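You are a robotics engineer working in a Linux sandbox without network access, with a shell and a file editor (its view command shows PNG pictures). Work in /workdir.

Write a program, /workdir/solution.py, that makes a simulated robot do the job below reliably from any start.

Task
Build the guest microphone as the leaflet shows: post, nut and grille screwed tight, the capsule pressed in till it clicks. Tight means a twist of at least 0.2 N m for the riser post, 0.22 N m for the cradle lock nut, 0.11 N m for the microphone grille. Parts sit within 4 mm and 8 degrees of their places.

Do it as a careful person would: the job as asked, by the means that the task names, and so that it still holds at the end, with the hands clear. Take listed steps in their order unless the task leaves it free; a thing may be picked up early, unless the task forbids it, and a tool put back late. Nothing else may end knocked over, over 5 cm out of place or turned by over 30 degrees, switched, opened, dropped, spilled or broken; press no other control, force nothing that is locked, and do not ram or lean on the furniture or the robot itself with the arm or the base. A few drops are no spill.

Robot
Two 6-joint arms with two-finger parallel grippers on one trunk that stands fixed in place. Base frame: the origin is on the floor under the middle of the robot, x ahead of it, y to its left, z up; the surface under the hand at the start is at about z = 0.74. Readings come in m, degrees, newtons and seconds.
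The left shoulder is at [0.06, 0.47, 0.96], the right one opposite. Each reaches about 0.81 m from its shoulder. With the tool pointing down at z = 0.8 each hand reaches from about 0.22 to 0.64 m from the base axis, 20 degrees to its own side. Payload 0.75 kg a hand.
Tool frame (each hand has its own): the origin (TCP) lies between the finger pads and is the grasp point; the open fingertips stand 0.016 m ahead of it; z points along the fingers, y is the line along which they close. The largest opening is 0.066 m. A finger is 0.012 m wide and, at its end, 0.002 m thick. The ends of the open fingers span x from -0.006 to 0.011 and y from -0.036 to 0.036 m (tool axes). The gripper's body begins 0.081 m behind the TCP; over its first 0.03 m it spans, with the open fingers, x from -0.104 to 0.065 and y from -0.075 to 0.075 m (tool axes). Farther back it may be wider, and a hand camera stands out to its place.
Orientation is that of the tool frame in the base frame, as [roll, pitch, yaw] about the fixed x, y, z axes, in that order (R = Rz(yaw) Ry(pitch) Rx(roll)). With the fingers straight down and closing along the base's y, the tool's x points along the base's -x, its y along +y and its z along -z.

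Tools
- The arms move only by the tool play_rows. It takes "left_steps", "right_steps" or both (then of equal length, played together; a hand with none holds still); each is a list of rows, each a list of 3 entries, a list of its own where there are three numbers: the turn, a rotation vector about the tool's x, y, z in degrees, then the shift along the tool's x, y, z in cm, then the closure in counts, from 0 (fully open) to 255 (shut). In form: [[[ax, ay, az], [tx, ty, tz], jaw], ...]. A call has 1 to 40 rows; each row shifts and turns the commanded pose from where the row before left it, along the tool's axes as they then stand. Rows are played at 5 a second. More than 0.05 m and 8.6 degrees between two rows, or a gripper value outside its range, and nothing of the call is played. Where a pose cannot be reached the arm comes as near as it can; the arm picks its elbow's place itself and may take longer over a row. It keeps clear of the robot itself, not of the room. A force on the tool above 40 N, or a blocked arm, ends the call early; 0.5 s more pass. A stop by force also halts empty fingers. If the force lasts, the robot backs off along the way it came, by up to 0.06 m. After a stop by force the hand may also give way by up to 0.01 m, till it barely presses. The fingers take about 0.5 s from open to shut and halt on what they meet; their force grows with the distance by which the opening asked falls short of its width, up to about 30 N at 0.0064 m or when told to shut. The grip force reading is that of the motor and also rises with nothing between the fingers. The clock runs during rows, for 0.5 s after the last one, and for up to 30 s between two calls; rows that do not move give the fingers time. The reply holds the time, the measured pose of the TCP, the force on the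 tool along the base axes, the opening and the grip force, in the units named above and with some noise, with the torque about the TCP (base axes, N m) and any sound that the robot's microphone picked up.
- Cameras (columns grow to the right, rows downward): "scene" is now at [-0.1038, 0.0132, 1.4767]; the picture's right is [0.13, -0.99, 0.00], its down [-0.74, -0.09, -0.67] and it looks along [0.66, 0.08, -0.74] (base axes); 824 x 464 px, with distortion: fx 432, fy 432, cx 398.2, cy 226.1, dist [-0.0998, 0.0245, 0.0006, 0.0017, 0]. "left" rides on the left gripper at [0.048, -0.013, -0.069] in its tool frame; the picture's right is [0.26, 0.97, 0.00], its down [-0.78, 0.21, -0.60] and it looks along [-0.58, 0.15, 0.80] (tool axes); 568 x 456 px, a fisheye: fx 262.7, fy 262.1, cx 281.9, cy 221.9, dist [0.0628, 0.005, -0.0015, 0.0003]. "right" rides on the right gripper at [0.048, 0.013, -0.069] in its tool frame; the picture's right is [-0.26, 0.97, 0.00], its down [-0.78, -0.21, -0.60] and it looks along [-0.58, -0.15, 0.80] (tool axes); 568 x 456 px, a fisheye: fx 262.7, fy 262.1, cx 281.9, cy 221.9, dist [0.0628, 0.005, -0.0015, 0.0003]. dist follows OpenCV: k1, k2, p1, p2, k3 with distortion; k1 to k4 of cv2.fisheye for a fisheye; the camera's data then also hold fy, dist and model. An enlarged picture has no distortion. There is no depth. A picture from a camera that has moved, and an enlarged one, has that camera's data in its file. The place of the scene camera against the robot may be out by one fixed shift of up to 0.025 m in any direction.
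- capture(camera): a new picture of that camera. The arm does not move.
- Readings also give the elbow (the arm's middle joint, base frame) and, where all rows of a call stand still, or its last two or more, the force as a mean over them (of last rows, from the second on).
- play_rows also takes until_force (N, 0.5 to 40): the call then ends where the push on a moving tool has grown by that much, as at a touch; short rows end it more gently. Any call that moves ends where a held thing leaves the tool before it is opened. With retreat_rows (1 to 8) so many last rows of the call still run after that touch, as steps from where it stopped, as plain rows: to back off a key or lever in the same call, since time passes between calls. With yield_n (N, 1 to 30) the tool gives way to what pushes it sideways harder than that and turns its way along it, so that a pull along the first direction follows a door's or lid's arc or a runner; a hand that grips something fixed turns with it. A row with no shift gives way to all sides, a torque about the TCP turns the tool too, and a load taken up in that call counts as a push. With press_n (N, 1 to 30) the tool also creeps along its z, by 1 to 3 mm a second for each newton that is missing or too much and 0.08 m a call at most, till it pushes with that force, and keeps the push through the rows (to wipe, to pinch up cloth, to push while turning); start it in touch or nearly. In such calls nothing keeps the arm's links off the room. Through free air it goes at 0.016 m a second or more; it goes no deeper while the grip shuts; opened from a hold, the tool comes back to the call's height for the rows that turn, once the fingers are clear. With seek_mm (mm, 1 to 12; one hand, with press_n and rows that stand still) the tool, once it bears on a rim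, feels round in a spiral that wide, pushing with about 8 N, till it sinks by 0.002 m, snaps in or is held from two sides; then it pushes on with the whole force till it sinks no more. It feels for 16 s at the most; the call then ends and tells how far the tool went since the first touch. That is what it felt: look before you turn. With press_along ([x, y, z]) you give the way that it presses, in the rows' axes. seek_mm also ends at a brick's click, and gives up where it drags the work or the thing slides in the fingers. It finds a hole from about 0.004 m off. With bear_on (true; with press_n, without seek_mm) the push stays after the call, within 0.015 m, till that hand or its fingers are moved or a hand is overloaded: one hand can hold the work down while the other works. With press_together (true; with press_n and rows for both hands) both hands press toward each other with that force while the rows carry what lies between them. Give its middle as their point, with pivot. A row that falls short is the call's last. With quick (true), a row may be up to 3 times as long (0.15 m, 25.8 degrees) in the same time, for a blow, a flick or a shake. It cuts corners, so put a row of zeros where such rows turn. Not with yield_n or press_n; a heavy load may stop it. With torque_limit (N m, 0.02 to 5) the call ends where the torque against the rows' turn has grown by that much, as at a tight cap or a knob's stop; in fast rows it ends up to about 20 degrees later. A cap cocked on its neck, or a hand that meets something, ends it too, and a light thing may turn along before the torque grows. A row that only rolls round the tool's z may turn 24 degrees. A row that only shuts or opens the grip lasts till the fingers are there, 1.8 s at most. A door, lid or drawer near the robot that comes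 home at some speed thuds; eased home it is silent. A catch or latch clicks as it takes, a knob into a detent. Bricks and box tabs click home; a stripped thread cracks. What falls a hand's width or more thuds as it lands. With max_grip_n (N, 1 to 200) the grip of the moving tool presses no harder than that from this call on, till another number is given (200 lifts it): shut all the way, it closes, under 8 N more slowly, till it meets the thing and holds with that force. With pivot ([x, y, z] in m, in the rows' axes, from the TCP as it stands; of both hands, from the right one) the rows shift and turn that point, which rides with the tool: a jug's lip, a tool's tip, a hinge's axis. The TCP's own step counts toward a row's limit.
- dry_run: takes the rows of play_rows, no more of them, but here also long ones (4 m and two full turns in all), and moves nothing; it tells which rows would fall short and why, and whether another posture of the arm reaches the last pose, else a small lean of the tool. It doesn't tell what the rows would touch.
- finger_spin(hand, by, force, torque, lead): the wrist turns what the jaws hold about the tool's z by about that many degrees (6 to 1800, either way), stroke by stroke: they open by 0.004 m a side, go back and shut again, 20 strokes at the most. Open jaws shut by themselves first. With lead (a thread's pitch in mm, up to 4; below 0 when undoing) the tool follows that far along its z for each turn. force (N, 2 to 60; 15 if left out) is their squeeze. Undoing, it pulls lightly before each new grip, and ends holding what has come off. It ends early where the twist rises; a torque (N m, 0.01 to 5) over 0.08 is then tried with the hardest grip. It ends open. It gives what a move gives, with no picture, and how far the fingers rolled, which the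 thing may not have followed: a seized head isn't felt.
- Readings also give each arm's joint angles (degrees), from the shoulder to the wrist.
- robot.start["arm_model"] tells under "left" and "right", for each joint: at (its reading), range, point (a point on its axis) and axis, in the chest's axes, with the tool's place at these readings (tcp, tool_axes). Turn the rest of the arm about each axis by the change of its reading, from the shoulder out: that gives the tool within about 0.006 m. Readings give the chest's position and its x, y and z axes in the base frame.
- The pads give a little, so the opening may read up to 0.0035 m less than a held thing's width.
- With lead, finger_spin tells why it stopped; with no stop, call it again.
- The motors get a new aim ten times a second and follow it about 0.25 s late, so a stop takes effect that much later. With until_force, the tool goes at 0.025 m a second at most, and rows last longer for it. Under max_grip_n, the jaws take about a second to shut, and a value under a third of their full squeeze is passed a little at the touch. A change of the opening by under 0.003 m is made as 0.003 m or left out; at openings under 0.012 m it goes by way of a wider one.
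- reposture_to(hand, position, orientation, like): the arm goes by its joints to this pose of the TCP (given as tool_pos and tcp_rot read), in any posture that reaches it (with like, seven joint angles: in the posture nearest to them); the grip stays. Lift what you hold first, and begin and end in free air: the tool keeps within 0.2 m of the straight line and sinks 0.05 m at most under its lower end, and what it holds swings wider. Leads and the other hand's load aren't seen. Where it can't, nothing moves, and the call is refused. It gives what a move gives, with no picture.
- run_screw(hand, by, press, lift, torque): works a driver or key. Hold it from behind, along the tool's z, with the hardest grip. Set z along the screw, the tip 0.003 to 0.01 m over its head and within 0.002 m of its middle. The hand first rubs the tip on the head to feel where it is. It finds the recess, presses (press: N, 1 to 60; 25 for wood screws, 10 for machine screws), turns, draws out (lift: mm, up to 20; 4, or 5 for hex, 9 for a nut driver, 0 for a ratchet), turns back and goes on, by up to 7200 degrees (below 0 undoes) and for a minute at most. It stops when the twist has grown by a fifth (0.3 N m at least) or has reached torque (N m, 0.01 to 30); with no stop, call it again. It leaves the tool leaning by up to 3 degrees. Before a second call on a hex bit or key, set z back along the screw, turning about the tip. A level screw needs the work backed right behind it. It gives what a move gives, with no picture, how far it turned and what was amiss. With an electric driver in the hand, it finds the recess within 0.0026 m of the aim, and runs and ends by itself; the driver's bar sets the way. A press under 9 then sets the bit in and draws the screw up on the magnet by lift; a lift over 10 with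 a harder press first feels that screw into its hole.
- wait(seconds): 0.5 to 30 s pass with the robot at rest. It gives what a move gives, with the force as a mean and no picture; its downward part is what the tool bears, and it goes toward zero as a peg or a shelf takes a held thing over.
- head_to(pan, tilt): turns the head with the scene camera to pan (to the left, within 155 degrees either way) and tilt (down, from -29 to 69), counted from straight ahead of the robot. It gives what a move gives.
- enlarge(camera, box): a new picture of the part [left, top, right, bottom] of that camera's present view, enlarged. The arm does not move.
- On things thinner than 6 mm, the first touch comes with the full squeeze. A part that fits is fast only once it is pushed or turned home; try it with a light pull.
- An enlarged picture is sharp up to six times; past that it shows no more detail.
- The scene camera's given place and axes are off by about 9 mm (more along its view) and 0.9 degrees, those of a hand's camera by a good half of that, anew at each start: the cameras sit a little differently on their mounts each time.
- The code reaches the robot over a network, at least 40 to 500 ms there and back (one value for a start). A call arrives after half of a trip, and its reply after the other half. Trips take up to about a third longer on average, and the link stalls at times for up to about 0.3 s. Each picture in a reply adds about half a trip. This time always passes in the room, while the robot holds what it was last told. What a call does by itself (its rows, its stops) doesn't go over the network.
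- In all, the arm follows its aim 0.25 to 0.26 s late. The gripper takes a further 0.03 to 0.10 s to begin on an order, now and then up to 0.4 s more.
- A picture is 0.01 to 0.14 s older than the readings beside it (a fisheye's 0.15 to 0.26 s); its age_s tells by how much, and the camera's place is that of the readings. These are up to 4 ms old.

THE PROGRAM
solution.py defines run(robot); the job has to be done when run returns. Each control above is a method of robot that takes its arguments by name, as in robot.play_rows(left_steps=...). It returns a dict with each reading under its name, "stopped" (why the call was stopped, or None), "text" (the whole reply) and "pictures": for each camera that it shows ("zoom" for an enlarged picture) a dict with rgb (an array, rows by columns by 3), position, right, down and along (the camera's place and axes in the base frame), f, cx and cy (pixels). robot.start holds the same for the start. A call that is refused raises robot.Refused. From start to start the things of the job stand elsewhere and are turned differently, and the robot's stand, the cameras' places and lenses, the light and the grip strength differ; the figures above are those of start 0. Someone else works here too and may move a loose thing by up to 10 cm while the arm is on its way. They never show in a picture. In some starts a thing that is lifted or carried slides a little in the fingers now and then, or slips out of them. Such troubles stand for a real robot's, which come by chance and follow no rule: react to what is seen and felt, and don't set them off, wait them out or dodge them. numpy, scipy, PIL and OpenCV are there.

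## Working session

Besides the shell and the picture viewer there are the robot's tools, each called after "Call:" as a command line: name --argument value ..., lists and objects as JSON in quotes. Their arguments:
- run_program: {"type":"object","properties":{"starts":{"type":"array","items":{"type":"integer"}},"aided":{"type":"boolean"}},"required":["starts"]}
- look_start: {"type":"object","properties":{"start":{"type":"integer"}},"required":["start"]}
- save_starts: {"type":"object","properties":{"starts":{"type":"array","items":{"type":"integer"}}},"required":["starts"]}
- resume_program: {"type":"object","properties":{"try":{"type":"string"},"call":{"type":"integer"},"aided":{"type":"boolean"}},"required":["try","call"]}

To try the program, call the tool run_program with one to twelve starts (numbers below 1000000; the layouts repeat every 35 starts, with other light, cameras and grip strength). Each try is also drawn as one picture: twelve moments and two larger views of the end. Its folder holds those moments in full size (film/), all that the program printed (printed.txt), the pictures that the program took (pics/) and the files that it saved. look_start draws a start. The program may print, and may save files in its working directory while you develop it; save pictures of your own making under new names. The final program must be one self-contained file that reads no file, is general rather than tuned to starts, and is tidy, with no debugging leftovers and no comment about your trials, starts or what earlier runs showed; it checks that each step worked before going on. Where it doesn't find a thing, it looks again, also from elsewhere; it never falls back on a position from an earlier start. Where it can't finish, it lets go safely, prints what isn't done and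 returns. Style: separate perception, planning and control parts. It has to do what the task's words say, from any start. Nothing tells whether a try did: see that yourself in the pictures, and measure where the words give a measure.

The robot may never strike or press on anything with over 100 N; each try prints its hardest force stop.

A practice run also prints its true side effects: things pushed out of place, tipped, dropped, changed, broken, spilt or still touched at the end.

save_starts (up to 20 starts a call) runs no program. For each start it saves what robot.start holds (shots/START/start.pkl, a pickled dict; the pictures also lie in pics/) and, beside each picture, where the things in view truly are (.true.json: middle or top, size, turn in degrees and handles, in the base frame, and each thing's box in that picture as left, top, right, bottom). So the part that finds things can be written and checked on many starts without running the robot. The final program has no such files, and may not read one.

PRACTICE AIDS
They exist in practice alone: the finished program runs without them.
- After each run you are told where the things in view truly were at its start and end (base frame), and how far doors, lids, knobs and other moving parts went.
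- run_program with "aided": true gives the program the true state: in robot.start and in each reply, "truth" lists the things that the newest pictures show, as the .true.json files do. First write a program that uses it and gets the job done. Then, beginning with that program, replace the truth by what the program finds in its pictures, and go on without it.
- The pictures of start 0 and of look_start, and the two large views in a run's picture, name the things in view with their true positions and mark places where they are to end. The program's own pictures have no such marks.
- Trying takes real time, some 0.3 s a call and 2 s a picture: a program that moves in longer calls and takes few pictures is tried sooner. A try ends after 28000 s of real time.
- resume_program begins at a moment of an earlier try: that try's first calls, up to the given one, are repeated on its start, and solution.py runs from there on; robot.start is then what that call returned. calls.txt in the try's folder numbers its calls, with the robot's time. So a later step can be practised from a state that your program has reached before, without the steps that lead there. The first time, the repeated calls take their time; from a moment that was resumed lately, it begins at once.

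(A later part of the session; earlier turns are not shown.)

```bash
cd /workdir/dev; cat src/g_sight.py src/f_finder.py; cat c5.py; cat mock.py | head -150; ls /workdir; ls /workdir/tries | tail -15
```

```text
# =============================================================================
# Perception: the cameras
# =============================================================================

SURE, LIKELY = 0.62, 0.47
SWIVEL, ROCKING = spread(0.01, [0.01, 0.01, 10]), spread([2, 2, 3], [3.5, 3.5, 0.01])


class Sight:
    """Takes pictures and keeps the world, the cameras' stands and the arms' calibrations true to them."""

    def __init__(self, link):
        self.link, self.arms = link, link.arms
        self.world = self.overview = None
        self.wholes = {}

    def blockers(self):
        return self.world.others("board") + [body for arm in self.arms.values() for body in arm.bodies()]

    def capture(self, camera):
        return self.link.call("capture", camera=camera)["pictures"][camera]

    def enlarged(self, camera, whole, point, radius):
        """An enlarged view of a ball about a point."""
        aspect = whole.size / whole.size.min() if camera == "scene" else np.ones(2)
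        half = np.clip(radius / whole.pixel_size(point), whole.size.min() / 12, whole.size.min() / 2.2) * aspect
        middle = np.clip(whole.project(point), half, whole.size - half)
        box = np.r_[middle - half, middle + half].round().astype(int).tolist()
        return View(self.link.call("enlarge", camera=camera, box=box)["pictures"]["zoom"], whole.mount, whole.board_tone)

    def from_head(self, point, radius):
        return self.enlarged("scene", self.overview, point, radius)

    def from_hand(self, arm):
        return View(self.capture(arm.hand), arm.eye, self.wholes[arm.hand].board_tone)

    def halves(self):
        """Two views from the head that cover the board and the table about it."""
        return [self.from_head(self.world["board"].place + [0.015, y, 0.01], 0.21) for y in (0.22, -0.22)]

    def find_board(self):
        """Pins the world to the board, and finds the true stand of the scene camera in it."""
        middle = np.array([0.46, 0.03, BOARD_Z])
        for pan, tilt in ((0, 50), (12, 46), (-12, 54)):
            self.link.call("head_to", pan=pan, tilt=tilt)
            self.link.call("wait", seconds=0.5)
            picture = self.capture("scene")
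            head = Body("scene camera", None, camera_pose(picture))
            self.overview = View(picture, head)
            if search([self.overview], World(middle).others(), [], head, spread([45, 45, 12], 0.7), 12) > LIKELY:
                break
        else:
            raise Trouble("the parts board is not seen")
        shift = (picture["position"] - head.place) * [1, 1, 0]
        self.world, head.pose = World(middle + shift), shifted(head.pose, shift)
        self.overview.balance(self.world["board"])
        views = self.halves()
        fit([*views, self.overview], self.world.others(), [], {head: spread(10, 1)}, 3 * MM)
        return views

    def find_camera(self, arm):
        """Measures where a camera sits on its hand, from the edges of the open fingers."""
        picture = self.capture(arm.hand)
        nominal = inverse(nudged(np.eye(4), HAND_IN_TOOL)) @ inverse(arm.tool) @ camera_pose(picture)
        whole = View(picture, Body("camera", None, nominal))
        views = [whole, self.enlarged(arm.hand, whole, np.array([0, 0, -0.005]), 0.05)]
        best = search(views, finger_bodies(np.eye(4), arm.gap), [], whole.mount, spread(4, 0.4))
        arm.model.camera = whole.mount.pose
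        arm.update()
        self.wholes[arm.hand] = View(picture, arm.eye)
        self.wholes[arm.hand].balance(self.world["board"])
        return best

    def survey(self, names, views, level=LIKELY):
        """Looks for things anywhere in some views, and from the head more closely where it sees one."""
        for name in names:
            known = [self.world["board"], *self.blockers()]
            best, pose = find_part(views, self.world, known, name)
            if best > 0.3 and views[0].mount is self.overview.mount:
                middle = apply(pose, SHAPES[name].middle)
                view = self.from_head(middle, max(0.07, SHAPES[name].radius))
                best, pose = match_part(view, self.world, known, name, view.project(middle), 5)
            if best > level:
                self.world.put(name, pose)

    def recheck(self, views):
        """Finds the foot anew if some views from the head do not bear it out, and so the loose parts."""
        if "foot" in self.world and quality(views, [self.world["foot"]], self.blockers()) < SURE:
            foot = self.world["foot"]
            self.seek([self.from_head(foot.middle, 0.19)], foot, spread([45, 45, 0.01], 0.001), [foot.offset])
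        for name in self.world.loose():
            if not self.world[name].carrier and belief(views, self.world[name], self.blockers()) < 0.3:
                self.world.forget(name)
        self.survey([name for name in TINTS if name not in self.world], views, SURE)

    def locate(self, arm):
        """Learns from a picture where an arm's camera stands. Returns the view, or None if it is not made out."""
        view = self.from_hand(arm)
        doubt, expected = 4 * arm.model.doubt(arm.joints), arm.eye.pose
        landmarks, blockers = [body for body in self.world.others() if body is not arm.held], self.blockers()
        reach = np.sqrt(doubt[:3, :3].trace() + doubt[3:, 3:].trace() * np.radians(0.2) ** 2)
        if reach > 6 * MM:
            search([view], landmarks, blockers, arm.eye, doubt / 3)
        spreads = fit([view], landmarks, blockers, {arm.eye: doubt}, np.clip(reach, 2 * MM, 4 * MM),
                      priors={arm.eye: expected})
        made_out = quality([view], landmarks, blockers) > 0.4
        view.mount = Body("camera", None, arm.eye.pose)
        if made_out:
            arm.model.learn(arm.joints, arm.eye.pose, spreads[arm.eye])
        arm.update()
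        return view if made_out else None

    def examine(self, arm, body, near, wide, watched=True, elsewhere=()):
        """Measures a thing and the microphone, with an arm's camera and, if watched, that of the other one.

        The thing should lie within the spread near; else it is sought within the
        spread wide, also about the poses elsewhere. Returns the belief in what is found.
        """
        views, eyes = [self.from_hand(arm)], [arm]
        for other in self.arms.values():
            whole = self.wholes[other.hand]
            if watched and other is not arm and whole.shows(whole.project(body.middle), 20):
                views.insert(0, self.enlarged(other.hand, whole, body.middle - 0.012 * UP, body.shape.radius + 0.035))
                eyes.append(other)
        bodies, blockers = self.world.others(), self.blockers()
        free = {**{each.eye: 4 * each.model.doubt(each.joints) for each in eyes}, **self.world.play(), body: near}
        priors = {each: each.offset if each is body else self.world.nominal(each) for each in free}
        spreads = fit(views, bodies, blockers, free, 3 * MM, priors=priors)
        doubtful = [(each, deviation) for each, deviation in {**self.far_play(), body: wide}.items()
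                    if self.is_doubtful(views, each, SURE if each is body else LIKELY)]
        for each, deviation in doubtful:
            self.seek(views, each, deviation, [*self.world.turns(each, priors[each]), *(elsewhere if each is body else ())])
            priors[each] = each.offset
        if doubtful:
            spreads = fit(views, bodies, blockers, free, 1.5 * MM, priors=priors)
        if self.is_doubtful(views[-1:], self.world["foot"], 0.2, 60):
            raise Trouble("the foot is not where it was")
        best = belief(views, body, blockers)
        if quality(views[-1:], bodies, blockers) > 0.45:
            arm.model.learn(arm.joints, arm.eye.pose, spreads[arm.eye])
        for each in eyes:
            each.update(keep_load=True)
        return best

    def far_play(self):
        """How far a knock may have moved the foot, the cradle and the barrel."""
        play = {"foot": spread([7, 7, 0.01], 0.001), "cradle": SWIVEL, "barrel": ROCKING}
        return {body: play[body.name] for body in self.world.play() if body.name in play}

    def is_doubtful(self, views, body, level, share=15):
        """Whether any view that shows a fair share of a thing fails to bear it out."""
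        outlines = [Outline(view, [body], self.blockers(), 5) for view in views]
        return any(outline.weights.sum() > share and outline.quality() < level for outline in outlines)

    def seek(self, views, body, deviation, priors):
        """Searches each view for a thing about some offsets, and leaves it where they all bear it out best."""
        bodies, blockers = [each for each in self.world.others() if body in each.chain()], self.blockers()
        found = [(quality(views, bodies, blockers) + 0.04, body.offset)]
        for prior, first in itertools.product(priors, range(len(views))):
            body.offset = prior
            found.append((search(views[first:] + views[:first], bodies, blockers, body, deviation, 4), body.offset))
        body.offset = max(found, key=lambda entry: entry[0])[1]


# =============================================================================
# Perception: finding a part that may lie anywhere
# =============================================================================

def tint_match(view, name, tone):
    """How well colours of the picture suit a part, from 0 to 1."""
    mean, deviation = TINTS[name]
    red, green, blue = np.moveaxis(np.log(tone) - view.board_tone, -1, 0)
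    return np.exp(-0.5 * (((np.stack([red - green, blue - green, green], -1) - mean) / deviation) ** 2).sum(axis=-1))


def belief(views, body, blockers):
    """How well the edges and the colours of the pictures bear out a part at its pose, from 0 to 1."""
    matches = [np.zeros(1)]
    for view in views:
        eye, points = view.mount.place, apply(body.pose, body.shape.cloud)
        points = points[view.shows(view.project(points))]
        for other in filter(view.may_show, blockers):
            if other is not body:
                points = points[other.depth(eye, points - eye) > 1]
        if len(points):
            matches.append(tint_match(view, body.name, view.sample(view.tone, view.project(points)[None])[0]))
    return quality(views, [body], blockers) * min(1, np.concatenate(matches).mean() / 0.22)


def leads(view, world, known, name, count):
    """Pixels with scores, about which edges in a part's colour run both ways and nothing known explains them."""
    cell = 4
    open_ = cv2.dilate(tint_match(view, name, view.tone[::cell, ::cell]), np.ones((3, 3)))
    unknown = np.ones_like(open_)
    for body in filter(view.may_show, known):
        for solid in body.shape.solids if body.name not in ("board", "foot") else ():
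            hull = cv2.convexHull((view.project(apply(body.pose, solid.corners())) / cell).round().astype(np.int32))
            cv2.fillConvexPoly(unknown, hull, 0.7 if body.name in FIXTURES else 0.3)
    for pixel in Outline(view, known, [], cell).pixels:
        cv2.circle(unknown, (pixel / cell).round().astype(int).tolist(), 1, 0, -1)
    open_ *= unknown
    pixels = cell * np.indices(open_.shape)[::-1].reshape(2, -1).T
    places = view.on_plane(pixels, BOARD_Z + 0.02)
    outside = world.outside(places).clip(0)
    size = 0.55 * SHAPES[name].radius / np.median(view.pixel_size(places))
    edges = np.array([cv2.GaussianBlur(way[1:-1, 1:-1] * open_, (0, 0), size / cell) for way in view.edge_map(cell)])
    scores = np.sqrt(edges[:4] * edges[4:]).mean(axis=0).ravel() / (1 + (outside / 0.06) ** 2)
    scores *= (scores > 0.004) & (outside < 0.25)
    return [(scores[k], pixels[k]) for k in best_apart(scores, pixels, 2.2 * size, count)]


def guesses(view, name, pixel, rest):
    """The likeliest poses, with scores, of a part that rests in a certain way about a pixel."""
    shape = SHAPES[name]
    size = float(view.pixel_size(view.on_plane(pixel, BOARD_Z))[0])
    cell = int(np.clip(2.5 * MM / size, 3, 7))
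    twists = twist_grid(*((axis, shape.radius + 2 * MM, 0.8 * cell * size) for axis in (0, 1)))
    period = PERIODS.get(name, 0) if abs(rest[2, 2]) > 0.99 else 360
    height = apply(rest, shape.middle)[2]
    place, found = view.on_plane(pixel, BOARD_Z + height)[0] - height * UP, []
    for yaw in np.linspace(0, period, int(np.radians(period) * shape.radius / (8 * MM)) + 1, endpoint=False):
        body = Body(name, shape, make_pose(place, rot_z(yaw)) @ rest)
        scores = Outline(view, [body], [], 2 * cell).scan(body, twists, cell)
        found.append((scores.max(), nudged(body.pose, twists[scores.argmax()])))
    return sorted(found, key=lambda guess: -guess[0])


def rest_on_ground(world, body, eye):
    """Slides a part along the line of sight till it bears on the table, the board or the foot."""
    ray, cloud = body.middle - eye, apply(body.pose, body.shape.cloud)
    for level in (TABLE_Z, BOARD_Z, FOOT_Z):
        shift = ray * (level - apply(body.pose, body.shape.corners)[:, 2].min()) / min(ray[2], -1e-3)
        ground = np.where(world.over_foot(cloud + shift), FOOT_Z, world.ground(cloud + shift, -3 * MM))
        if (ground - (cloud + shift)[:, 2]).max() < 4 * MM:
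            break
    body.pose = shifted(body.pose, shift)


def match_part(view, world, known, name, pixel, tries):
    """The belief in a part that is placed where it best explains the picture about a pixel, and its pose."""
    by_rest = [guesses(view, name, pixel, rest) for rest in resting_poses(name)]
    options = sorted(itertools.chain(*by_rest), key=lambda guess: -guess[0])
    blockers, results = [body for body in known if body.name != "board"], []
    flat, any_way = spread([4, 4, 0.1], [0.1, 0.1, 6]), spread([5, 5, 0.5], [15, 15, 6])
    for (_, pose), deviation in [*((guess, flat) for guess in options[:tries]), (by_rest[0][0], flat),
                                 (by_rest[0][0], any_way), (options[0], any_way)]:
        body = Body(name, SHAPES[name], pose)
        rest_on_ground(world, body, view.mount.place)
        if deviation is flat or abs(world.outside(body.middle)) < body.shape.radius:
            search([view], [body], blockers, body, deviation, 1 if deviation is flat else 3, 1500)
            rest_on_ground(world, body, view.mount.place)
            fit([view], [body], blockers, {body: deviation / 3}, MM)
            share = view.shows(view.project(apply(body.pose, body.shape.corners))).mean() * world.likelihood(body)
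            results.append((share * belief([view], body, blockers), body.pose))
    return max(results, key=lambda result: result[0])


def find_part(views, world, known, name, tries=6):
    """The belief in the likeliest pose of a part in any of the views, and that pose."""
    best = 0.0, None
    options = [(score, view, pixel) for view in views for score, pixel in leads(view, world, known, name, tries)]
    for _, view, pixel in sorted(options, key=lambda option: -option[0])[:tries]:
        best = max(best, match_part(view, world, known, name, pixel, 3), key=lambda result: result[0])
        if best[0] > 0.7:
            break
    return best
import sys,glob,pickle,numpy as np,dv
from dv import M
sys.modules['M']=M
globals().update({k:v for k,v in M.__dict__.items() if not k.startswith('__')})
np.set_printoptions(precision=1,suppress=True,linewidth=200)
class U(pickle.Unpickler):
    def persistent_load(s,i): return None if i[0]=='robot' else M.SHAPES[i[1]]
def ck(run,k): return U(open(sorted(glob.glob(f'/workdir/runs/{run}/ck_*'),key=lambda f:int(f.split('_')[-2]))[k],'rb')).load()[3]
if __name__=='__main__':
    J=ck('045_start29',3); W=J.world; W['bush'].pose=W.on_seat('bush',.011)
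    a,p=plan_press(J.rooms('bush').values(),apply(W['bush'].pose,.025*UP),.032)
    print(a.hand,angle_between(p[:3,2],-UP))
    for h in (-.011,0,.02,.035): print(a.model.joints(shifted(p,h*UP)),round(1e3*J.room(a,'bush',watched=True).clearance(a.model.joints(shifted(p,h*UP)),.032),1))
    J=ck('045_start26',2); W=J.world; W['nut'].pose=W.seat('nut'); g=TIGHT_GRIPS['nut']; o=J.best_orbit('nut',g,.0075,60); a=J.other(o.arm)
    busy=Room(W,a,o.bodies(J.on_axis('nut',g.heights[0]))); p=plan_foothold(J.room(a,'foot',watched=True),busy,W['foot'])
    print(apply(p,FINGERTIP)*1e3-W['foot'].place*1e3,azimuth(p[:3,2]),angle_between(p[:3,2],-UP),busy.clearance(a.model.joints(p),.04))
"""kinematic mock: exercises the code paths and the planners"""
import sys,pickle,time,traceback,numpy as np
import dv
from dv import M
globals().update({k:v for k,v in M.__dict__.items() if not k.startswith('__')})
np.set_printoptions(precision=2,suppress=True,linewidth=200)
F0=pickle.load(open('f0.pkl','rb'))
class Fake:
    class Refused(Exception): pass
    def __init__(s):
        s.pose={h:tool_pose(h,tool_joints(h,leaning([0.30,0.42*SIDES[h],1.07],0,0))) for h in SIDES}; s.gap={h:.066 for h in SIDES}; s.t=0; s.n=0; s.width=0; s.start=s.reply(); s.text=''
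    def reply(s):
        r=dict(text=getattr(s,'text',''),stopped=None)
        for h,p in s.pose.items(): r.update({h+'_tool_pos':p[:3,3],h+'_tcp_rot':Rotation.from_matrix(p[:3,:3]).as_euler('xyz',degrees=True),h+'_finger_gap':s.gap[h],h+'_finger_force':0,h+'_ft_force':[0,0,0],h+'_moment':[0,0,0]})
        return r
    def play_rows(s,**k):
        s.n+=1
        for h in SIDES:
            for v,t,j in k.get(h+'_steps',()):
                assert np.linalg.norm(v)<8.6 and np.linalg.norm(t)<5
                s.pose[h]=s.pose[h]@make_pose(np.array(t)/100,rot_vec(v)); s.gap[h]=max(.066*(1-j/255),s.width if k.get('max_grip_n',200)<200 else min(s.gap[h],s.width)); s.t+=.2
        s.t+=.8; return s.reply()
M.Arm.PLAY=np.zeros(6)
def brief(x): return f'{x.arm.hand[0]}{x.lean}/{angle_between((x.stand.pose@x.pose)[:3,2],-UP):.0f}c{x.cost:.1f}'
def go(start):
    R=Fake(); J=Job(R); log=[]
    T=pickle.load(open(f'/workdir/runs/031_start{start}/data.pkl','rb'))['truth']
    W=J.sight.world=World(np.r_[T['board']['centre'][:2],.75]); W.put('foot',make_pose(np.r_[T['foot']['centre'][:2],.75]))
    for n in PARTS: W.put(n,[x[2] for x in F0[n] if x[0]==start][0])
    J.prepare=lambda:None; J.sight.locate=lambda a:None; J.sight.examine=lambda *a,**k:.8; J.review=lambda:None
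    def wrapm(name,pre=None,post=None):
        f=getattr(J,name)
        def g(*a,**k):
            if pre: pre(*a)
            r=f(*a,**k)
            if post: post(r,*a)
            return r
        setattr(J,name,g)
    def w(x): R.width=x
    wrapm('grasp',lambda g:(w(g.grip.width*(not g.grip.pinch or W[g.stand.name].axis[2]<.9)),log.append(g.stand.name+':'+brief(g))),lambda r,g: r or log.append('NOGRASP'))
    wrapm('insert',lambda g:log.append('>'+brief(g))); wrapm('set_down',lambda g:log.append(f'>side{g.stand.pose[2,2]:.0f}'+brief(g)))
    wrapm('hold_barrel',lambda:w(.0244))
    def meas(a,n): W[n].pose=W.on_seat(n,max(J.height(n)-.0012,0))
    wrapm('measure',None,lambda r,a,n:meas(a,n))
    wrapm('take_orbit',lambda n,g,*a:w(g.width),lambda o,n,g,*a:log.append(f'orb{o.arm.hand[0]}{o.lean}/{o.span:.0f}e{min(j[2] for j in o.arc(J.on_axis(n,g.heights[0]),o.first,o.last)):.0f}'))
    J.tug=lambda *a,f=J.tug:(f(*a)[0],True,False)
    M.Arm.torque=lambda a,p:-R.n*.05*a.steadying; M.Arm.twist=lambda a,p:.3
    def tight(n,*a,f=J.tighten):
        f(n,*a)
        if n=='nut' and not hasattr(J,'once'): J.once=1; W['cradle'].pose=turned(W['cradle'].pose,rot_z(-25),W['cradle'].place)
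    J.tighten=tight
    wrapm('hold_foot',lambda a,p:log.append('H'+a.hand[0]))
    def press(n,*a,f=J.press):
        f(n,*a); log.append('press'+n)
        if n=='grille': W['barrel'].offset=W.nominal(W['barrel'])
    J.press=press
    wrapm('take_to_swivel',None,lambda r,*a:log.append('sw'+brief(r[0])))
    def bi(n,f=W.build_in):
        f(n)
        if n=='cradle': W[n].pose=turned(W[n].pose,rot_z(-12),W[n].place)
        if n=='grille': W['cradle'].pose=turned(W['cradle'].pose,rot_z(6),W['cradle'].place); W['barrel'].pose=turned(shifted(W['barrel'].pose,.002*UP),rot_y(4),W['bush'].place)
        if n=='grille': W['flag'].pose=turned(W['flag'].pose,rot_z(20),W['flag'].place)
        log.append('\n ')
    W.build_in=bi
    ph=J.press_home
    def press_home(n):
        if PARTS[n].slides: W[n].pose=W.on_seat(n,.008)
        ph(n)
    J.press_home=press_home
    t=time.process_time()
    try: J.assemble(); J.stand_down()
    except Exception: log.append(traceback.format_exc()[-250:])
    print('==',start,f'sim {R.t:.0f} calls {R.n} cpu {time.process_time()-t:.0f}\n ',' '.join(log).replace('\n  ','| '),flush=True)
for s in sys.argv[1:]: go(int(s))
dev
pics
runs
shots
solution.py
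start0ls: cannot access '/workdir/tries': No such file or directory
```

```bash
cd /workdir/runs; ls | tail -14; for s in 61 48 65; do echo == $s; cat 046_start$s/printed.txt | uniq -c; ls 046_start$s; ls 046_start$s/pics | wc -l; done; for s in 32 33 34 59 51 64 66 45 38; do echo == $s; cat 046_start$s/printed.txt | uniq -c; tail -1 046_start$s/calls.txt | cut -c1-100; done
```

```text
045_start30
045_start31
046_start32
046_start33
046_start34
046_start38
046_start45
046_start48
046_start51
046_start59
046_start61
046_start64
046_start65
046_start66
== 61
      1 Trying again: the fingers do not get round the washer.
     14 Trying again: no grasp of the capsule is free.
      1 Giving up: no grasp of the capsule is free.
      1 Not done: the capsule is not built in, the grille is not built in, the windscreen is not built in.
calls.txt
film
film.png
pics
printed.txt
solution.py
352
== 48
      1 Trying again: the post is not where it was thought to be.
      1 Trying again: the cradle left the left hand.
      1 Trying again: the cradle is not where it was thought to be.
     12 Trying again: no grasp of the cradle is free.
      1 Giving up: no grasp of the cradle is free.
      1 Not done: the cradle is not built in, the nut is not built in, the bush is not built in, the barrel is not built in, the flag is not built in, the ring is not built in, the capsule is not built in, the grille is not built in, the windscreen is not built in.
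calls.txt
film
film.png
pics
printed.txt
solution.py
304
== 65
      1 Trying again: the bush is not seen in the hand.
     13 Trying again: no hand has room to turn the part.
      1 Giving up: no hand has room to turn the part.
      1 Not done: the grille is not built in, the windscreen is not built in.
calls.txt
film
film.png
pics
printed.txt
solution.py
562
== 32
      1 The microphone is built.
1120 2306.4 s play_rows
== 33
      1 The microphone is built.
1347 2716.3 s play_rows
== 34
      1 The microphone is built.
1151 2188.9 s play_rows
== 59
      1 Trying again: the windscreen is not where it was thought to be.
      1 The microphone is built.
1170 2390.6 s play_rows
== 51
      1 The microphone is built.
1367 2523.6 s play_rows
== 64
      1 The microphone is built.
1389 2769.0 s play_rows
== 66
      1 Trying again: the washer is not where it was thought to be.
      1 Trying again: the grille left the right hand.
      1 Trying again: the grille does not stand straight on its thread.
      1 The microphone is built.
1225 2482.0 s play_rows
== 45
      1 Trying again: the fingers do not get round the post.
      1 The microphone is built.
1343 2969.7 s play_rows
== 38
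      1 Trying again: the fingers have not closed on the flag.
      1 The microphone is built.
1164 2122.4 s play_rows
```

```bash
cd /workdir/dev; cat src/b_geometry.py; cat cov.py; cat mk.py; cat dv.py
```

```text
# =============================================================================
# Geometry
# =============================================================================

MM = 0.001
UP = np.array([0.0, 0.0, 1.0])


def unit(v):
    return v / (np.linalg.norm(v, axis=-1, keepdims=True) + 1e-12)


def rot_z(angle):
    c, s = np.cos(np.radians(angle)), np.sin(np.radians(angle))
    return np.array([[c, -s, 0], [s, c, 0], [0, 0, 1.0]])


def rot_y(angle):
    c, s = np.cos(np.radians(angle)), np.sin(np.radians(angle))
    return np.array([[c, 0, s], [0, 1.0, 0], [-s, 0, c]])


def rot_vec(degrees):
    return cv2.Rodrigues(np.radians(np.asarray(degrees, float)))[0]


def vec_of(rotation):
    return Rotation.from_matrix(rotation).as_rotvec(degrees=True)


def rot_between(a, b):
    """The smallest rotation that takes the direction a to the direction b."""
    return rot_vec(unit(np.cross(a, b)) * angle_between(a, b))


def angle_between(a, b):
    return np.degrees(np.arctan2(np.linalg.norm(np.cross(a, b)), np.dot(a, b)))


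def azimuth(v):
    return np.degrees(np.arctan2(v[1], v[0]))


def wrap(angle, period=360.0):
    return (angle + period / 2) % period - period / 2


def make_pose(place=(0, 0, 0), rotation=None):
    pose = np.eye(4)
    pose[:3, 3] = place
    if rotation is not None:
        pose[:3, :3] = rotation
    return pose


def inverse(pose):
    return make_pose(-pose[:3, :3].T @ pose[:3, 3], pose[:3, :3].T)


def apply(pose, points):
    return np.asarray(points) @ pose[:3, :3].T + pose[:3, 3]


def shifted(pose, by):
    return make_pose(pose[:3, 3] + by, pose[:3, :3])


def turned(pose, rotation, about):
    return make_pose(about + rotation @ (pose[:3, 3] - about), rotation @ pose[:3, :3])


def nudged(pose, twist):
    """The pose moved by a twist: a shift, then a turn about its origin, in world axes."""
    return make_pose(pose[:3, 3] + twist[:3], rot_vec(twist[3:]) @ pose[:3, :3])


def twist_between(a, b):
    return np.r_[b[:3, 3] - a[:3, 3], vec_of(b[:3, :3] @ a[:3, :3].T)]


def spread(shift, turn):
    """Standard deviations of a twist from those of its shift (mm) and turn (degrees)."""
    return np.r_[np.ones(3) * shift * MM, np.ones(3) * turn]


def spread_about(frame, origin, deviation):
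    """The covariance of a twist about an origin, from its standard deviations in another frame."""
    axes = frame[:3, :3]
    lever = np.radians(np.cross(axes.T, origin - frame[:3, 3])).T
    root = np.block([[axes, lever], [0 * axes, axes]]) * deviation
    return root @ root.T


class Lathe:
    """A solid of revolution about a line parallel to z.

    The profile runs over the underside outward, up the flank and over the top
    inward, in rows of (radius, height, crease). A crease counts as an edge even
    where it is no silhouette.
    """

    def __init__(self, profile, at=(0, 0)):
        profile = np.array(profile, float)
        self.r, self.z, self.crease = profile[:, 0] * MM, profile[:, 1] * MM, profile[:, 2]
        self.origin = np.array([at[0], at[1], 0]) * MM
        self.dr, self.dz = np.diff(self.r), np.diff(self.z)
        self.length = np.hypot(self.dr, self.dz)
        self.nr, self.nz = self.dz / self.length, -self.dr / self.length

    def corners(self, count=12):
        phi = np.arange(count) * 2 * np.pi / count
        ring = np.c_[np.cos(phi), np.sin(phi), 0 * phi]
        return (self.r[:, None, None] * ring + self.z[:, None, None] * UP).reshape(-1, 3) + self.origin

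    def surface(self, step):
        counts = np.ceil(self.length / step).astype(int)
        k, along = np.repeat(np.arange(len(counts)), counts), fractions(counts)
        along -= 0.5 / counts[k]
        r, z = self.r[k] + along * self.dr[k], self.z[k] + along * self.dz[k]
        counts = np.ceil(2 * np.pi * r / step + 0.1).astype(int)
        r, z, phi = np.repeat(r, counts), np.repeat(z, counts), 2 * np.pi * fractions(counts)
        return np.c_[r * np.cos(phi), r * np.sin(phi), z] + self.origin

    def outline(self, eye, step):
        """Points, tangents, weights and small offsets into the open of the edges seen from eye."""
        eye = eye - self.origin
        away, facing = np.hypot(eye[0], eye[1]) + 1e-9, np.arctan2(eye[1], eye[0])
        level = self.nr * self.r[:-1] - self.nz * (eye[2] - self.z[:-1])

        counts = np.where(self.r[1:-1] > 0, np.ceil(2 * np.pi * self.r[1:-1] / step).clip(16, 200), 0).astype(int)
        k = np.repeat(np.arange(1, len(self.r) - 1), counts)
        phi = 2 * np.pi * fractions(counts)
        front = [self.nr[j] * away * np.cos(phi) > level[j] for j in (k - 1, k)]
        convex = self.dr[k - 1] * self.dz[k] >= self.dz[k - 1] * self.dr[k]
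        weight = np.where(front[0] & front[1], self.crease[k], (front[0] != front[1]) & convex)
        rim = np.c_[self.r[k], self.z[k], phi, np.sign(self.nr[k - 1] + self.nr[k]), weight, 0 * k + 1, 0 * k, 0 * k]

        cosine = level / (self.nr * away + 1e-12)
        counts = np.where((abs(cosine) < 1) & (self.nr > 0), np.round(self.length / step + 0.3), 0).astype(int)
        k, along = np.repeat(np.arange(len(counts)), counts), fractions(counts)
        flanks = [np.c_[self.r[k] + along * self.dr[k], self.z[k] + along * self.dz[k], side * np.arccos(cosine[k]),
                        0 * k + 1, 0 * k + 1, 0 * k, -self.nz[k], self.nr[k]] for side in (1, -1)]

        r, z, phi, out, weight, t_round, t_out, t_up = np.vstack([rim[rim[:, 4] > 0]] + flanks).T[:, :, None]
        radial = np.c_[np.cos(phi + facing), np.sin(phi + facing), 0 * phi]
        tangent = t_round * radial[:, [1, 0, 2]] * [-1, 1, 0] + t_out * radial + t_up * UP
        return self.origin + r * radial + z * UP, tangent, weight[:, 0], 0.25 * MM * out * radial

    def depth(self, eye, rays):
        """For each ray the share of its length at which it first meets the solid."""
        eye = eye - self.origin
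        x, y, z = rays.T[:, :, None]
        flat = abs(self.dz) < 1e-7
        with np.errstate(all="ignore"):
            t = (self.z[:-1][flat] - eye[2]) / z
            r = np.hypot(eye[0] + t * x, eye[1] + t * y)
            hits = [np.where((r - self.r[:-1][flat]) * (r - self.r[1:][flat]) <= 0, t, np.inf)]
            slope, low, high = (self.dr[~flat] / self.dz[~flat]), self.z[:-1][~flat], self.z[1:][~flat]
            r = self.r[:-1][~flat] + slope * (eye[2] - low)
            a = x * x + y * y - (slope * z) ** 2
            b = eye[0] * x + eye[1] * y - r * slope * z
            root = np.sqrt(b * b - a * (eye[0] ** 2 + eye[1] ** 2 - r * r))
            for t in ((-b - root) / a, (-b + root) / a):
                hits.append(np.where((eye[2] + t * z - low) * (eye[2] + t * z - high) <= 0, t, np.inf))
        hits = np.hstack(hits)
        return np.where(hits > 0, hits, np.inf).min(axis=1)


class Hull:
    """A convex solid given by its corners; its edges count with the given weight."""

    def __init__(self, corners, weight=1.0):
        self.points, self.weight = np.array(corners, float) * MM, weight
        hull = ConvexHull(self.points)
        self.planes, self.faces = np.unique(hull.equations.round(7), axis=0), self.points[hull.simplices]
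        edges = [(*np.delete(face, j), i, other) for i, face in enumerate(hull.simplices)
                 for j, other in enumerate(hull.neighbors[i])
                 if other > i and hull.equations[i, :3] @ hull.equations[other, :3] < 0.99]
        edges = np.array(edges)
        self.ends, self.sides = self.points[edges[:, :2]], hull.equations[edges[:, 2:]]

    def corners(self):
        return self.points

    def surface(self, step):
        count = int(np.ceil(np.ptp(self.points, axis=0).max() / step))
        shares = [(i, j, count - i - j) for i in range(count + 1) for j in range(count + 1 - i)]
        points = (np.array(shares) @ self.faces).reshape(-1, 3) / count
        return points[np.unique(np.round(points / step * 1.5), axis=0, return_index=True)[1]]

    def outline(self, eye, step):
        ends = self.ends[(self.sides @ np.r_[eye, 1] > 0).any(axis=1) & (self.weight > 0)]
        span = ends[:, 1] - ends[:, 0]
        counts = np.ceil(np.linalg.norm(span, axis=1) / step).clip(1, 200).astype(int)
        k = np.repeat(np.arange(len(counts)), counts)
        points = ends[k, 0] + fractions(counts)[:, None] * span[k]
        return points, unit(span[k]), np.full(len(k), self.weight), 0 * points

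    def depth(self, eye, rays):
        rate = rays @ self.planes[:, :3].T
        with np.errstate(all="ignore"):
            t = -(self.planes @ np.r_[eye, 1] + 0.1 * MM) / rate
        enter, leave = np.where(rate < 0, t, 0).max(axis=1), np.where(rate >= 0, t, np.inf).min(axis=1)
        return np.where((enter > 0) & (enter < leave), enter, np.inf)


def fractions(counts):
    """For each count n the middles of n equal pieces of 0..1, all in one array."""
    first = np.repeat(np.cumsum(counts) - counts, counts)
    return (np.arange(counts.sum()) - first + 0.5) / np.repeat(counts, counts)


def block(x, y, z, weight=1.0):
    return Hull(list(itertools.product(x, y, z)), weight)


class Shape:
    """The solids of one rigid thing."""

    def __init__(self, *solids):
        self.solids = solids
        self.corners = np.vstack([solid.corners() for solid in solids])
        self.low, self.high = self.corners.min(axis=0), self.corners.max(axis=0)
        self.middle = (self.low + self.high) / 2
        self.radius = np.linalg.norm(self.corners - self.middle, axis=1).max()

    @cached_property
    def cloud(self):
        return np.vstack([solid.surface(max(4 * MM, self.radius / 14)) for solid in self.solids])

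    @cached_property
    def planes(self):
        """The faces of convex solids that enclose the shape, and where those of each solid begin."""
        hulls = [solid if isinstance(solid, Hull) else Hull(solid.corners(8) * 1.04 / MM) for solid in self.solids]
        return np.vstack([hull.planes for hull in hulls]), np.cumsum([0] + [len(hull.planes) for hull in hulls[:-1]])

    def distance(self, points):
        """A lower bound of each point's distance from the shape, below zero inside it."""
        planes, firsts = self.planes
        return np.maximum.reduceat(points @ planes[:, :3].T + planes[:, 3], firsts, axis=1).min(axis=1)

    def depth(self, eye, rays):
        offset = self.middle - eye
        near = (unit(rays) @ offset) ** 2 > offset @ offset - (1.05 * self.radius) ** 2
        depth = np.full(len(rays), np.inf)
        if near.any():
            depth[near] = np.min([solid.depth(eye, rays[near]) for solid in self.solids], axis=0)
        return depth


class Body:
    """A shape at a pose in the world, which may ride on a carrier. A camera's mount has no shape."""

    def __init__(self, name, shape, pose, carrier=None):
        self.name, self.shape, self.carrier = name, shape, carrier
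        self.pose = pose

    @property
    def pose(self):
        return self.placed(self.offset)

    @pose.setter
    def pose(self, pose):
        self.offset = inverse(self.carrier.pose) @ pose if self.carrier else pose

    def placed(self, offset):
        return self.carrier.pose @ offset if self.carrier else offset

    def ride(self, carrier):
        pose, self.carrier = self.pose, carrier
        self.pose = pose

    def chain(self):
        """The body and all that carry it."""
        return [self, *self.carrier.chain()] if self.carrier else [self]

    @property
    def place(self):
        return self.pose[:3, 3]

    @property
    def axis(self):
        return self.pose[:3, 2]

    @property
    def middle(self):
        return apply(self.pose, self.shape.middle)

    def depth(self, eye, rays):
        pose = self.pose
        return self.shape.depth((eye - pose[:3, 3]) @ pose[:3, :3], rays @ pose[:3, :3])

"""coverage of the planner on random poses"""
import sys,pickle,time,numpy as np
import dv
from dv import M
globals().update({k:v for k,v in M.__dict__.items() if not k.startswith('__')})
np.set_printoptions(precision=2,suppress=True,linewidth=200)
src=open('mock.py').read(); exec(src[src.index('F0='):src.index('def go(')])
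def scene(start,name):
    J=Job(Fake()); T=pickle.load(open(f'/workdir/runs/031_start{start}/data.pkl','rb'))['truth']
    W=J.sight.world=World(np.r_[T['board']['centre'][:2],.75]); W.put('foot',make_pose(np.r_[T['foot']['centre'][:2],.75]))
    for n in PARTS: W.put(n,[x[2] for x in F0[n] if x[0]==start][0])
    for n in PARTS:
        if n==name: break
        W[n].pose=W.seat(n); W.build_in(n)
    return J
STARTS=sorted({x[0] for x in F0['post']})
def sample(name,seed):
    r=np.random.default_rng(seed); J=scene(r.choice(STARTS),name); W=J.world
    rests=resting_poses(name); k=r.integers(len(rests))
    while True:
        at=np.array([r.uniform(max(.27,W['board'].place[0]-.19),min(.70,W['board'].place[0]+.22)),W['board'].place[1]+r.uniform(-.43,.43),0]); 
        if abs(W.outside(at))<.012: continue
        at[2]=W.ground(at); pose=make_pose(at,rot_z(r.uniform(0,360)))@rests[k]; c=apply(pose,SHAPES[name].cloud)
        if (c[:,2]-W.ground(c)).min()>-.001 and all(o.shape.distance(apply(inverse(o.pose),c)).min()>.004 for o in W.others('board',name)): break
    W.put(name,pose); return J,k
def plan(J,name):
    rooms=J.rooms(name); W=J.world
    start=Stand(J.rooms(),name,W[name].pose,HOVER); seat=Stand(rooms,name,W.seat(name),PARTS[name].clear+.012,final=True)
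    if not any(start.grasp(h,k) for h in SIDES for k in grasp_kinds(name,GRIPS,ODD_GRIPS)): return 'nograsp'
    out=[]; J.carry=lambda n,g:out.append(g); J.move(name)
    return out[0] or 'noplan'
if __name__=='__main__':
  for name in sys.argv[2:]:
    out=[]; t=time.time(); ok=end=0; N=int(sys.argv[1])
    for seed in range(N):
        J,k=sample(name,seed); g=plan(J,name); b=J.world[name]
        if isinstance(g,str):
            near=min((o.shape.distance(apply(inverse(o.pose),apply(b.pose,b.shape.cloud))).min(),o.name) for o in J.world.others('board',name))
            out.append(f'  s{seed} {g} tilt{angle_between(b.axis,UP):.0f} {b.middle[:2]} d{min(np.linalg.norm((b.middle-shoulder(h))[:2]) for h in SIDES):.2f} out{J.world.outside(b.middle)*1e3:.0f} {near[1]} {near[0]*1e3:.0f}')
        else: ok+=1; end+=g[0].grip in ODD_GRIPS[name]
    print(name,f'{ok}/{N} endwise {end} {time.time()-t:.0f}s',*out,sep='\n',flush=True)
"""python mk.py [log]: writes solution.py, tidy or with the logging harness appended"""
import sys,re,dv
src=dv.source()
if sys.argv[1:]:
    d=open('dv.py').read(); h=open('hx.py').read(); w=open('wrapper.py').read()
    src+='''

# ---- logging ----
import sys,os,glob,pickle,time,traceback,functools
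class _M:
    def __getattr__(s,k):
        try: return globals()[k]
        except KeyError: raise AttributeError(k)
    def __setattr__(s,k,v): globals()[k]=v
M=sys.modules['M']=_M(); print0=print
for _c in list(globals().values()):
    if isinstance(_c,type) and _c.__module__==globals().get('__name__','builtins'): _c.__module__='M'
'''+d[d.index('SHORT='):d.index('def truth0')].replace("    if name: cv2.imwrite(D+'/v/'+name+'.png',g)\n",'')
    h=h[h.index('np.set_printoptions'):]
    h=h[:h.index('def restore')]+'def restore(R): return None\n'+h[h.index('def shot'):]
    src+=h.replace('flush=True)','flush=True)').replace("print(' '*DEPTH","print0(' '*DEPTH").replace('as f: print(','as f: print0(')+w[w.index('def run'):].replace('print(*a))','print0(*a))')
open('/workdir/solution.py','w').write(src)
import types,glob,os,pickle,numpy as np,cv2
D=os.path.dirname(os.path.abspath(__file__))
def source(): return ''.join(open(f).read() for f in sorted(glob.glob(D+'/src/*.py')))
def load():
    m=types.ModuleType('M')
    for f in sorted(glob.glob(D+'/src/*.py')): exec(compile(open(f).read(),f,'exec'),m.__dict__)
    return m
M=load()
SHORT={'red damping washer':'washer','grey shock cradle':'cradle','red cradle bush':'bush','microphone barrel':'barrel','teal station flag':'flag','yellow marker ring':'ring','foam windscreen':'windscreen','riser post':'post','cradle lock nut':'nut','microphone capsule':'capsule','microphone grille':'grille','beige parts board':'board','cast microphone foot':'foot'}
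def draw(view,bodies,blockers=(),scale=1,spacing=5):
    im=cv2.resize(view.rgb[:,:,::-1].copy(),None,fx=scale,fy=scale,interpolation=cv2.INTER_CUBIC)
    o=M.Outline(view,list(bodies),list(blockers),spacing); s=o.support()
    for p,q in zip(o.pixels,s):
        cv2.circle(im,tuple(int(round(v)) for v in ((p+.5)*scale-.5)*8),8,(0,int(255*q),int(255*(1-q))) if q>.3 else (255,0,255),-1,cv2.LINE_AA,3)
    return im
def grid(l,n,name=None,f=1):
    h=max(i.shape[0] for i in l); w=max(i.shape[1] for i in l)
    l=[np.pad(i,((0,h-i.shape[0]),(0,w-i.shape[1]),(0,0))) for i in l]
    l=l+[l[0]*0]*(-len(l)%n); g=np.vstack([np.hstack(l[i:i+n]) for i in range(0,len(l),n)])
    if f!=1: g=cv2.resize(g,None,fx=f,fy=f,interpolation=cv2.INTER_AREA)
    if name: cv2.imwrite(D+'/v/'+name+'.png',g)
    return g
def truth0(s):
    import json; T={}
    for c in ['left','right','scene']:
        for t in json.load(open(f'{D}/../shots/{s}/pics/000_{c}.true.json'))['things']:
            if t['name'] in SHORT: T[SHORT[t['name']]]=t
    return T
```

```bash
cd /workdir/runs; ls 046_start48/pics | head -12; ls 046_start48/pics | tail -12; cat 046_start48/pics/$(ls 046_start48/pics | grep json | tail -1); echo; tail -30 046_start48/calls.txt; cat /workdir/dev/src/d_vision.py | head -90
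```

```text
000_left.json
000_left.png
000_right.json
000_right.png
000_scene.json
000_scene.png
006_scene.json
006_scene.png
007_zoom.json
007_zoom.png
008_zoom.json
008_zoom.png
535_zoom.json
535_zoom.png
536_zoom.json
536_zoom.png
539_zoom.json
539_zoom.png
540_zoom.json
540_zoom.png
544_zoom.json
544_zoom.png
545_zoom.json
545_zoom.png
{"position": [-0.1058, -0.0001, 1.473], "right": [-0.0005, -1.0, 0.0], "down": [-0.7667, 0.0003, -0.6421], "along": [0.6421, -0.0003, -0.7667], "f": 979.9, "cx": 148.8, "cy": 237.0, "age_s": 0.037}
463 1118.9 s play_rows
464 1120.5 s play_rows
465 1120.9 s enlarge
466 1121.3 s enlarge
467 1124.7 s play_rows
468 1126.3 s play_rows
469 1126.7 s enlarge
470 1127.2 s enlarge
471 1130.6 s play_rows
472 1132.2 s play_rows
473 1132.6 s enlarge
474 1133.1 s enlarge
475 1136.6 s play_rows
476 1138.2 s play_rows
477 1138.5 s enlarge
478 1139.0 s enlarge
479 1142.7 s play_rows
480 1144.3 s play_rows
481 1144.7 s enlarge
482 1145.2 s enlarge
483 1148.6 s play_rows
484 1150.2 s play_rows
485 1150.5 s enlarge
486 1151.0 s enlarge
487 1154.5 s play_rows
488 1156.1 s play_rows
489 1156.4 s enlarge
490 1156.9 s enlarge
491 1160.3 s play_rows
492 1161.9 s play_rows

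# =============================================================================
# Perception: pictures, and fitting shapes to their edges
# =============================================================================

def camera_pose(picture):
    axes = np.array([picture["right"], picture["down"], picture["along"]]).T
    return make_pose(picture["position"], Rotation.from_matrix(axes).as_matrix())


class View:
    """One picture with its lens. Pictures from one stand of a camera share a mount."""

    def __init__(self, picture, mount, board_tone=None):
        self.mount, self.rgb, self.board_tone = mount, picture["rgb"], board_tone
        self.model, self.dist = picture.get("model"), picture.get("dist")
        self.focal = np.array([picture["f"], picture.get("fy", picture["f"])])
        self.centre = np.array([picture["cx"], picture["cy"]]) - 0.5
        self.size = np.array(self.rgb.shape[1::-1])
        self.tone = cv2.GaussianBlur(self.rgb.astype(np.float32) + 25, (0, 0), 0.7)
        self.grain = float(np.median(np.linalg.norm(np.diff(np.log(self.tone[::4]), axis=1), axis=2)))
        self.edge_maps = {}
        self.middle, corner = self.rays([self.size / 2, self.size * 0]) @ mount.pose[:3, :3]
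        self.field = 1.1 * angle_between(self.middle, corner)

    def project(self, points):
        x, y, z = np.moveaxis(apply(inverse(self.mount.pose), points), -1, 0)
        k = self.dist
        if self.model == "fisheye":
            off = np.hypot(x, y) + 1e-12
            t = np.arctan2(off, z)
            scale = t * np.polyval([k[3], k[2], k[1], k[0], 1], t * t) / off
            x, y = x * scale, y * scale
        else:
            x, y = x / np.maximum(z, 1e-4), y / np.maximum(z, 1e-4)
            if self.model == "radial":
                rr = np.minimum(x * x + y * y, 4.0)
                gain = np.polyval([k[4], k[1], k[0], 1], rr)
                x, y = (x * gain + 2 * k[2] * x * y + k[3] * (rr + 2 * x * x),
                        y * gain + 2 * k[3] * x * y + k[2] * (rr + 2 * y * y))
        return np.stack([x, y], axis=-1) * self.focal + self.centre

    def rays(self, pixels):
        """Unit directions in the world through the given pixels."""
        flat = ((np.reshape(pixels, (-1, 2)) - self.centre) / self.focal).astype(float)
        if self.model == "fisheye":
            seen = np.linalg.norm(flat, axis=1)
            t = seen.copy()
            for _ in range(8):
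                t = seen / np.polyval([*self.dist[::-1], 1], t * t)
            local = np.c_[unit(flat) * np.sin(t)[:, None], np.cos(t)]
        else:
            if self.model == "radial":
                flat = cv2.undistortPoints(flat[:, None], np.eye(3), np.asarray(self.dist, float))[:, 0]
            local = unit(np.c_[flat, np.ones(len(flat))])
        return local @ self.mount.pose[:3, :3].T

    def on_plane(self, pixels, height):
        rays = self.rays(pixels)
        return self.mount.place + rays * ((height - self.mount.place[2]) / np.minimum(rays[:, 2], -1e-3))[:, None]

    def shows(self, pixels, margin=3):
        inside = ((pixels > margin) & (pixels < self.size - 1 - margin)).all(axis=-1)
        if self.model == "fisheye":
            inside &= np.linalg.norm(pixels - self.centre, axis=-1) < 1.08 * self.focal[0]
        return inside

    def may_show(self, body):
        offset = body.middle - self.mount.place
        span = np.degrees(np.arcsin(min(body.shape.radius / np.linalg.norm(offset), 1)))
        return span == 90 or angle_between(offset, self.mount.pose[:3, :3] @ self.middle) < self.field + span

    def pixel_size(self, points):
        return np.linalg.norm(points - self.mount.place, axis=-1) / self.focal[0]

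    def sample(self, image, pixels):
        return cv2.remap(image, pixels.astype(np.float32), None, cv2.INTER_LINEAR, borderMode=cv2.BORDER_REPLICATE)

    def balance(self, board):
        """Takes the colour of the board as the one that others are measured against."""
        pixels = self.project(twist_grid((0, 0.14, 0.01), (1, 0.38, 0.01))[:, :3] + board.place)
        tone = np.log(self.sample(self.tone, pixels[self.shows(pixels)][None])[0])
        self.board_tone = np.median(tone[tone[:, 1] >= np.percentile(tone[:, 1], 30)], axis=0)

    def clarity(self, strength):
        return strength ** 2 / (strength ** 2 + (0.015 + 2 * self.grain) ** 2)

    def edge_map(self, cell):
        """For eight directions, how clearly an edge across it runs through each cell of pixels."""
        if cell not in self.edge_maps:
```

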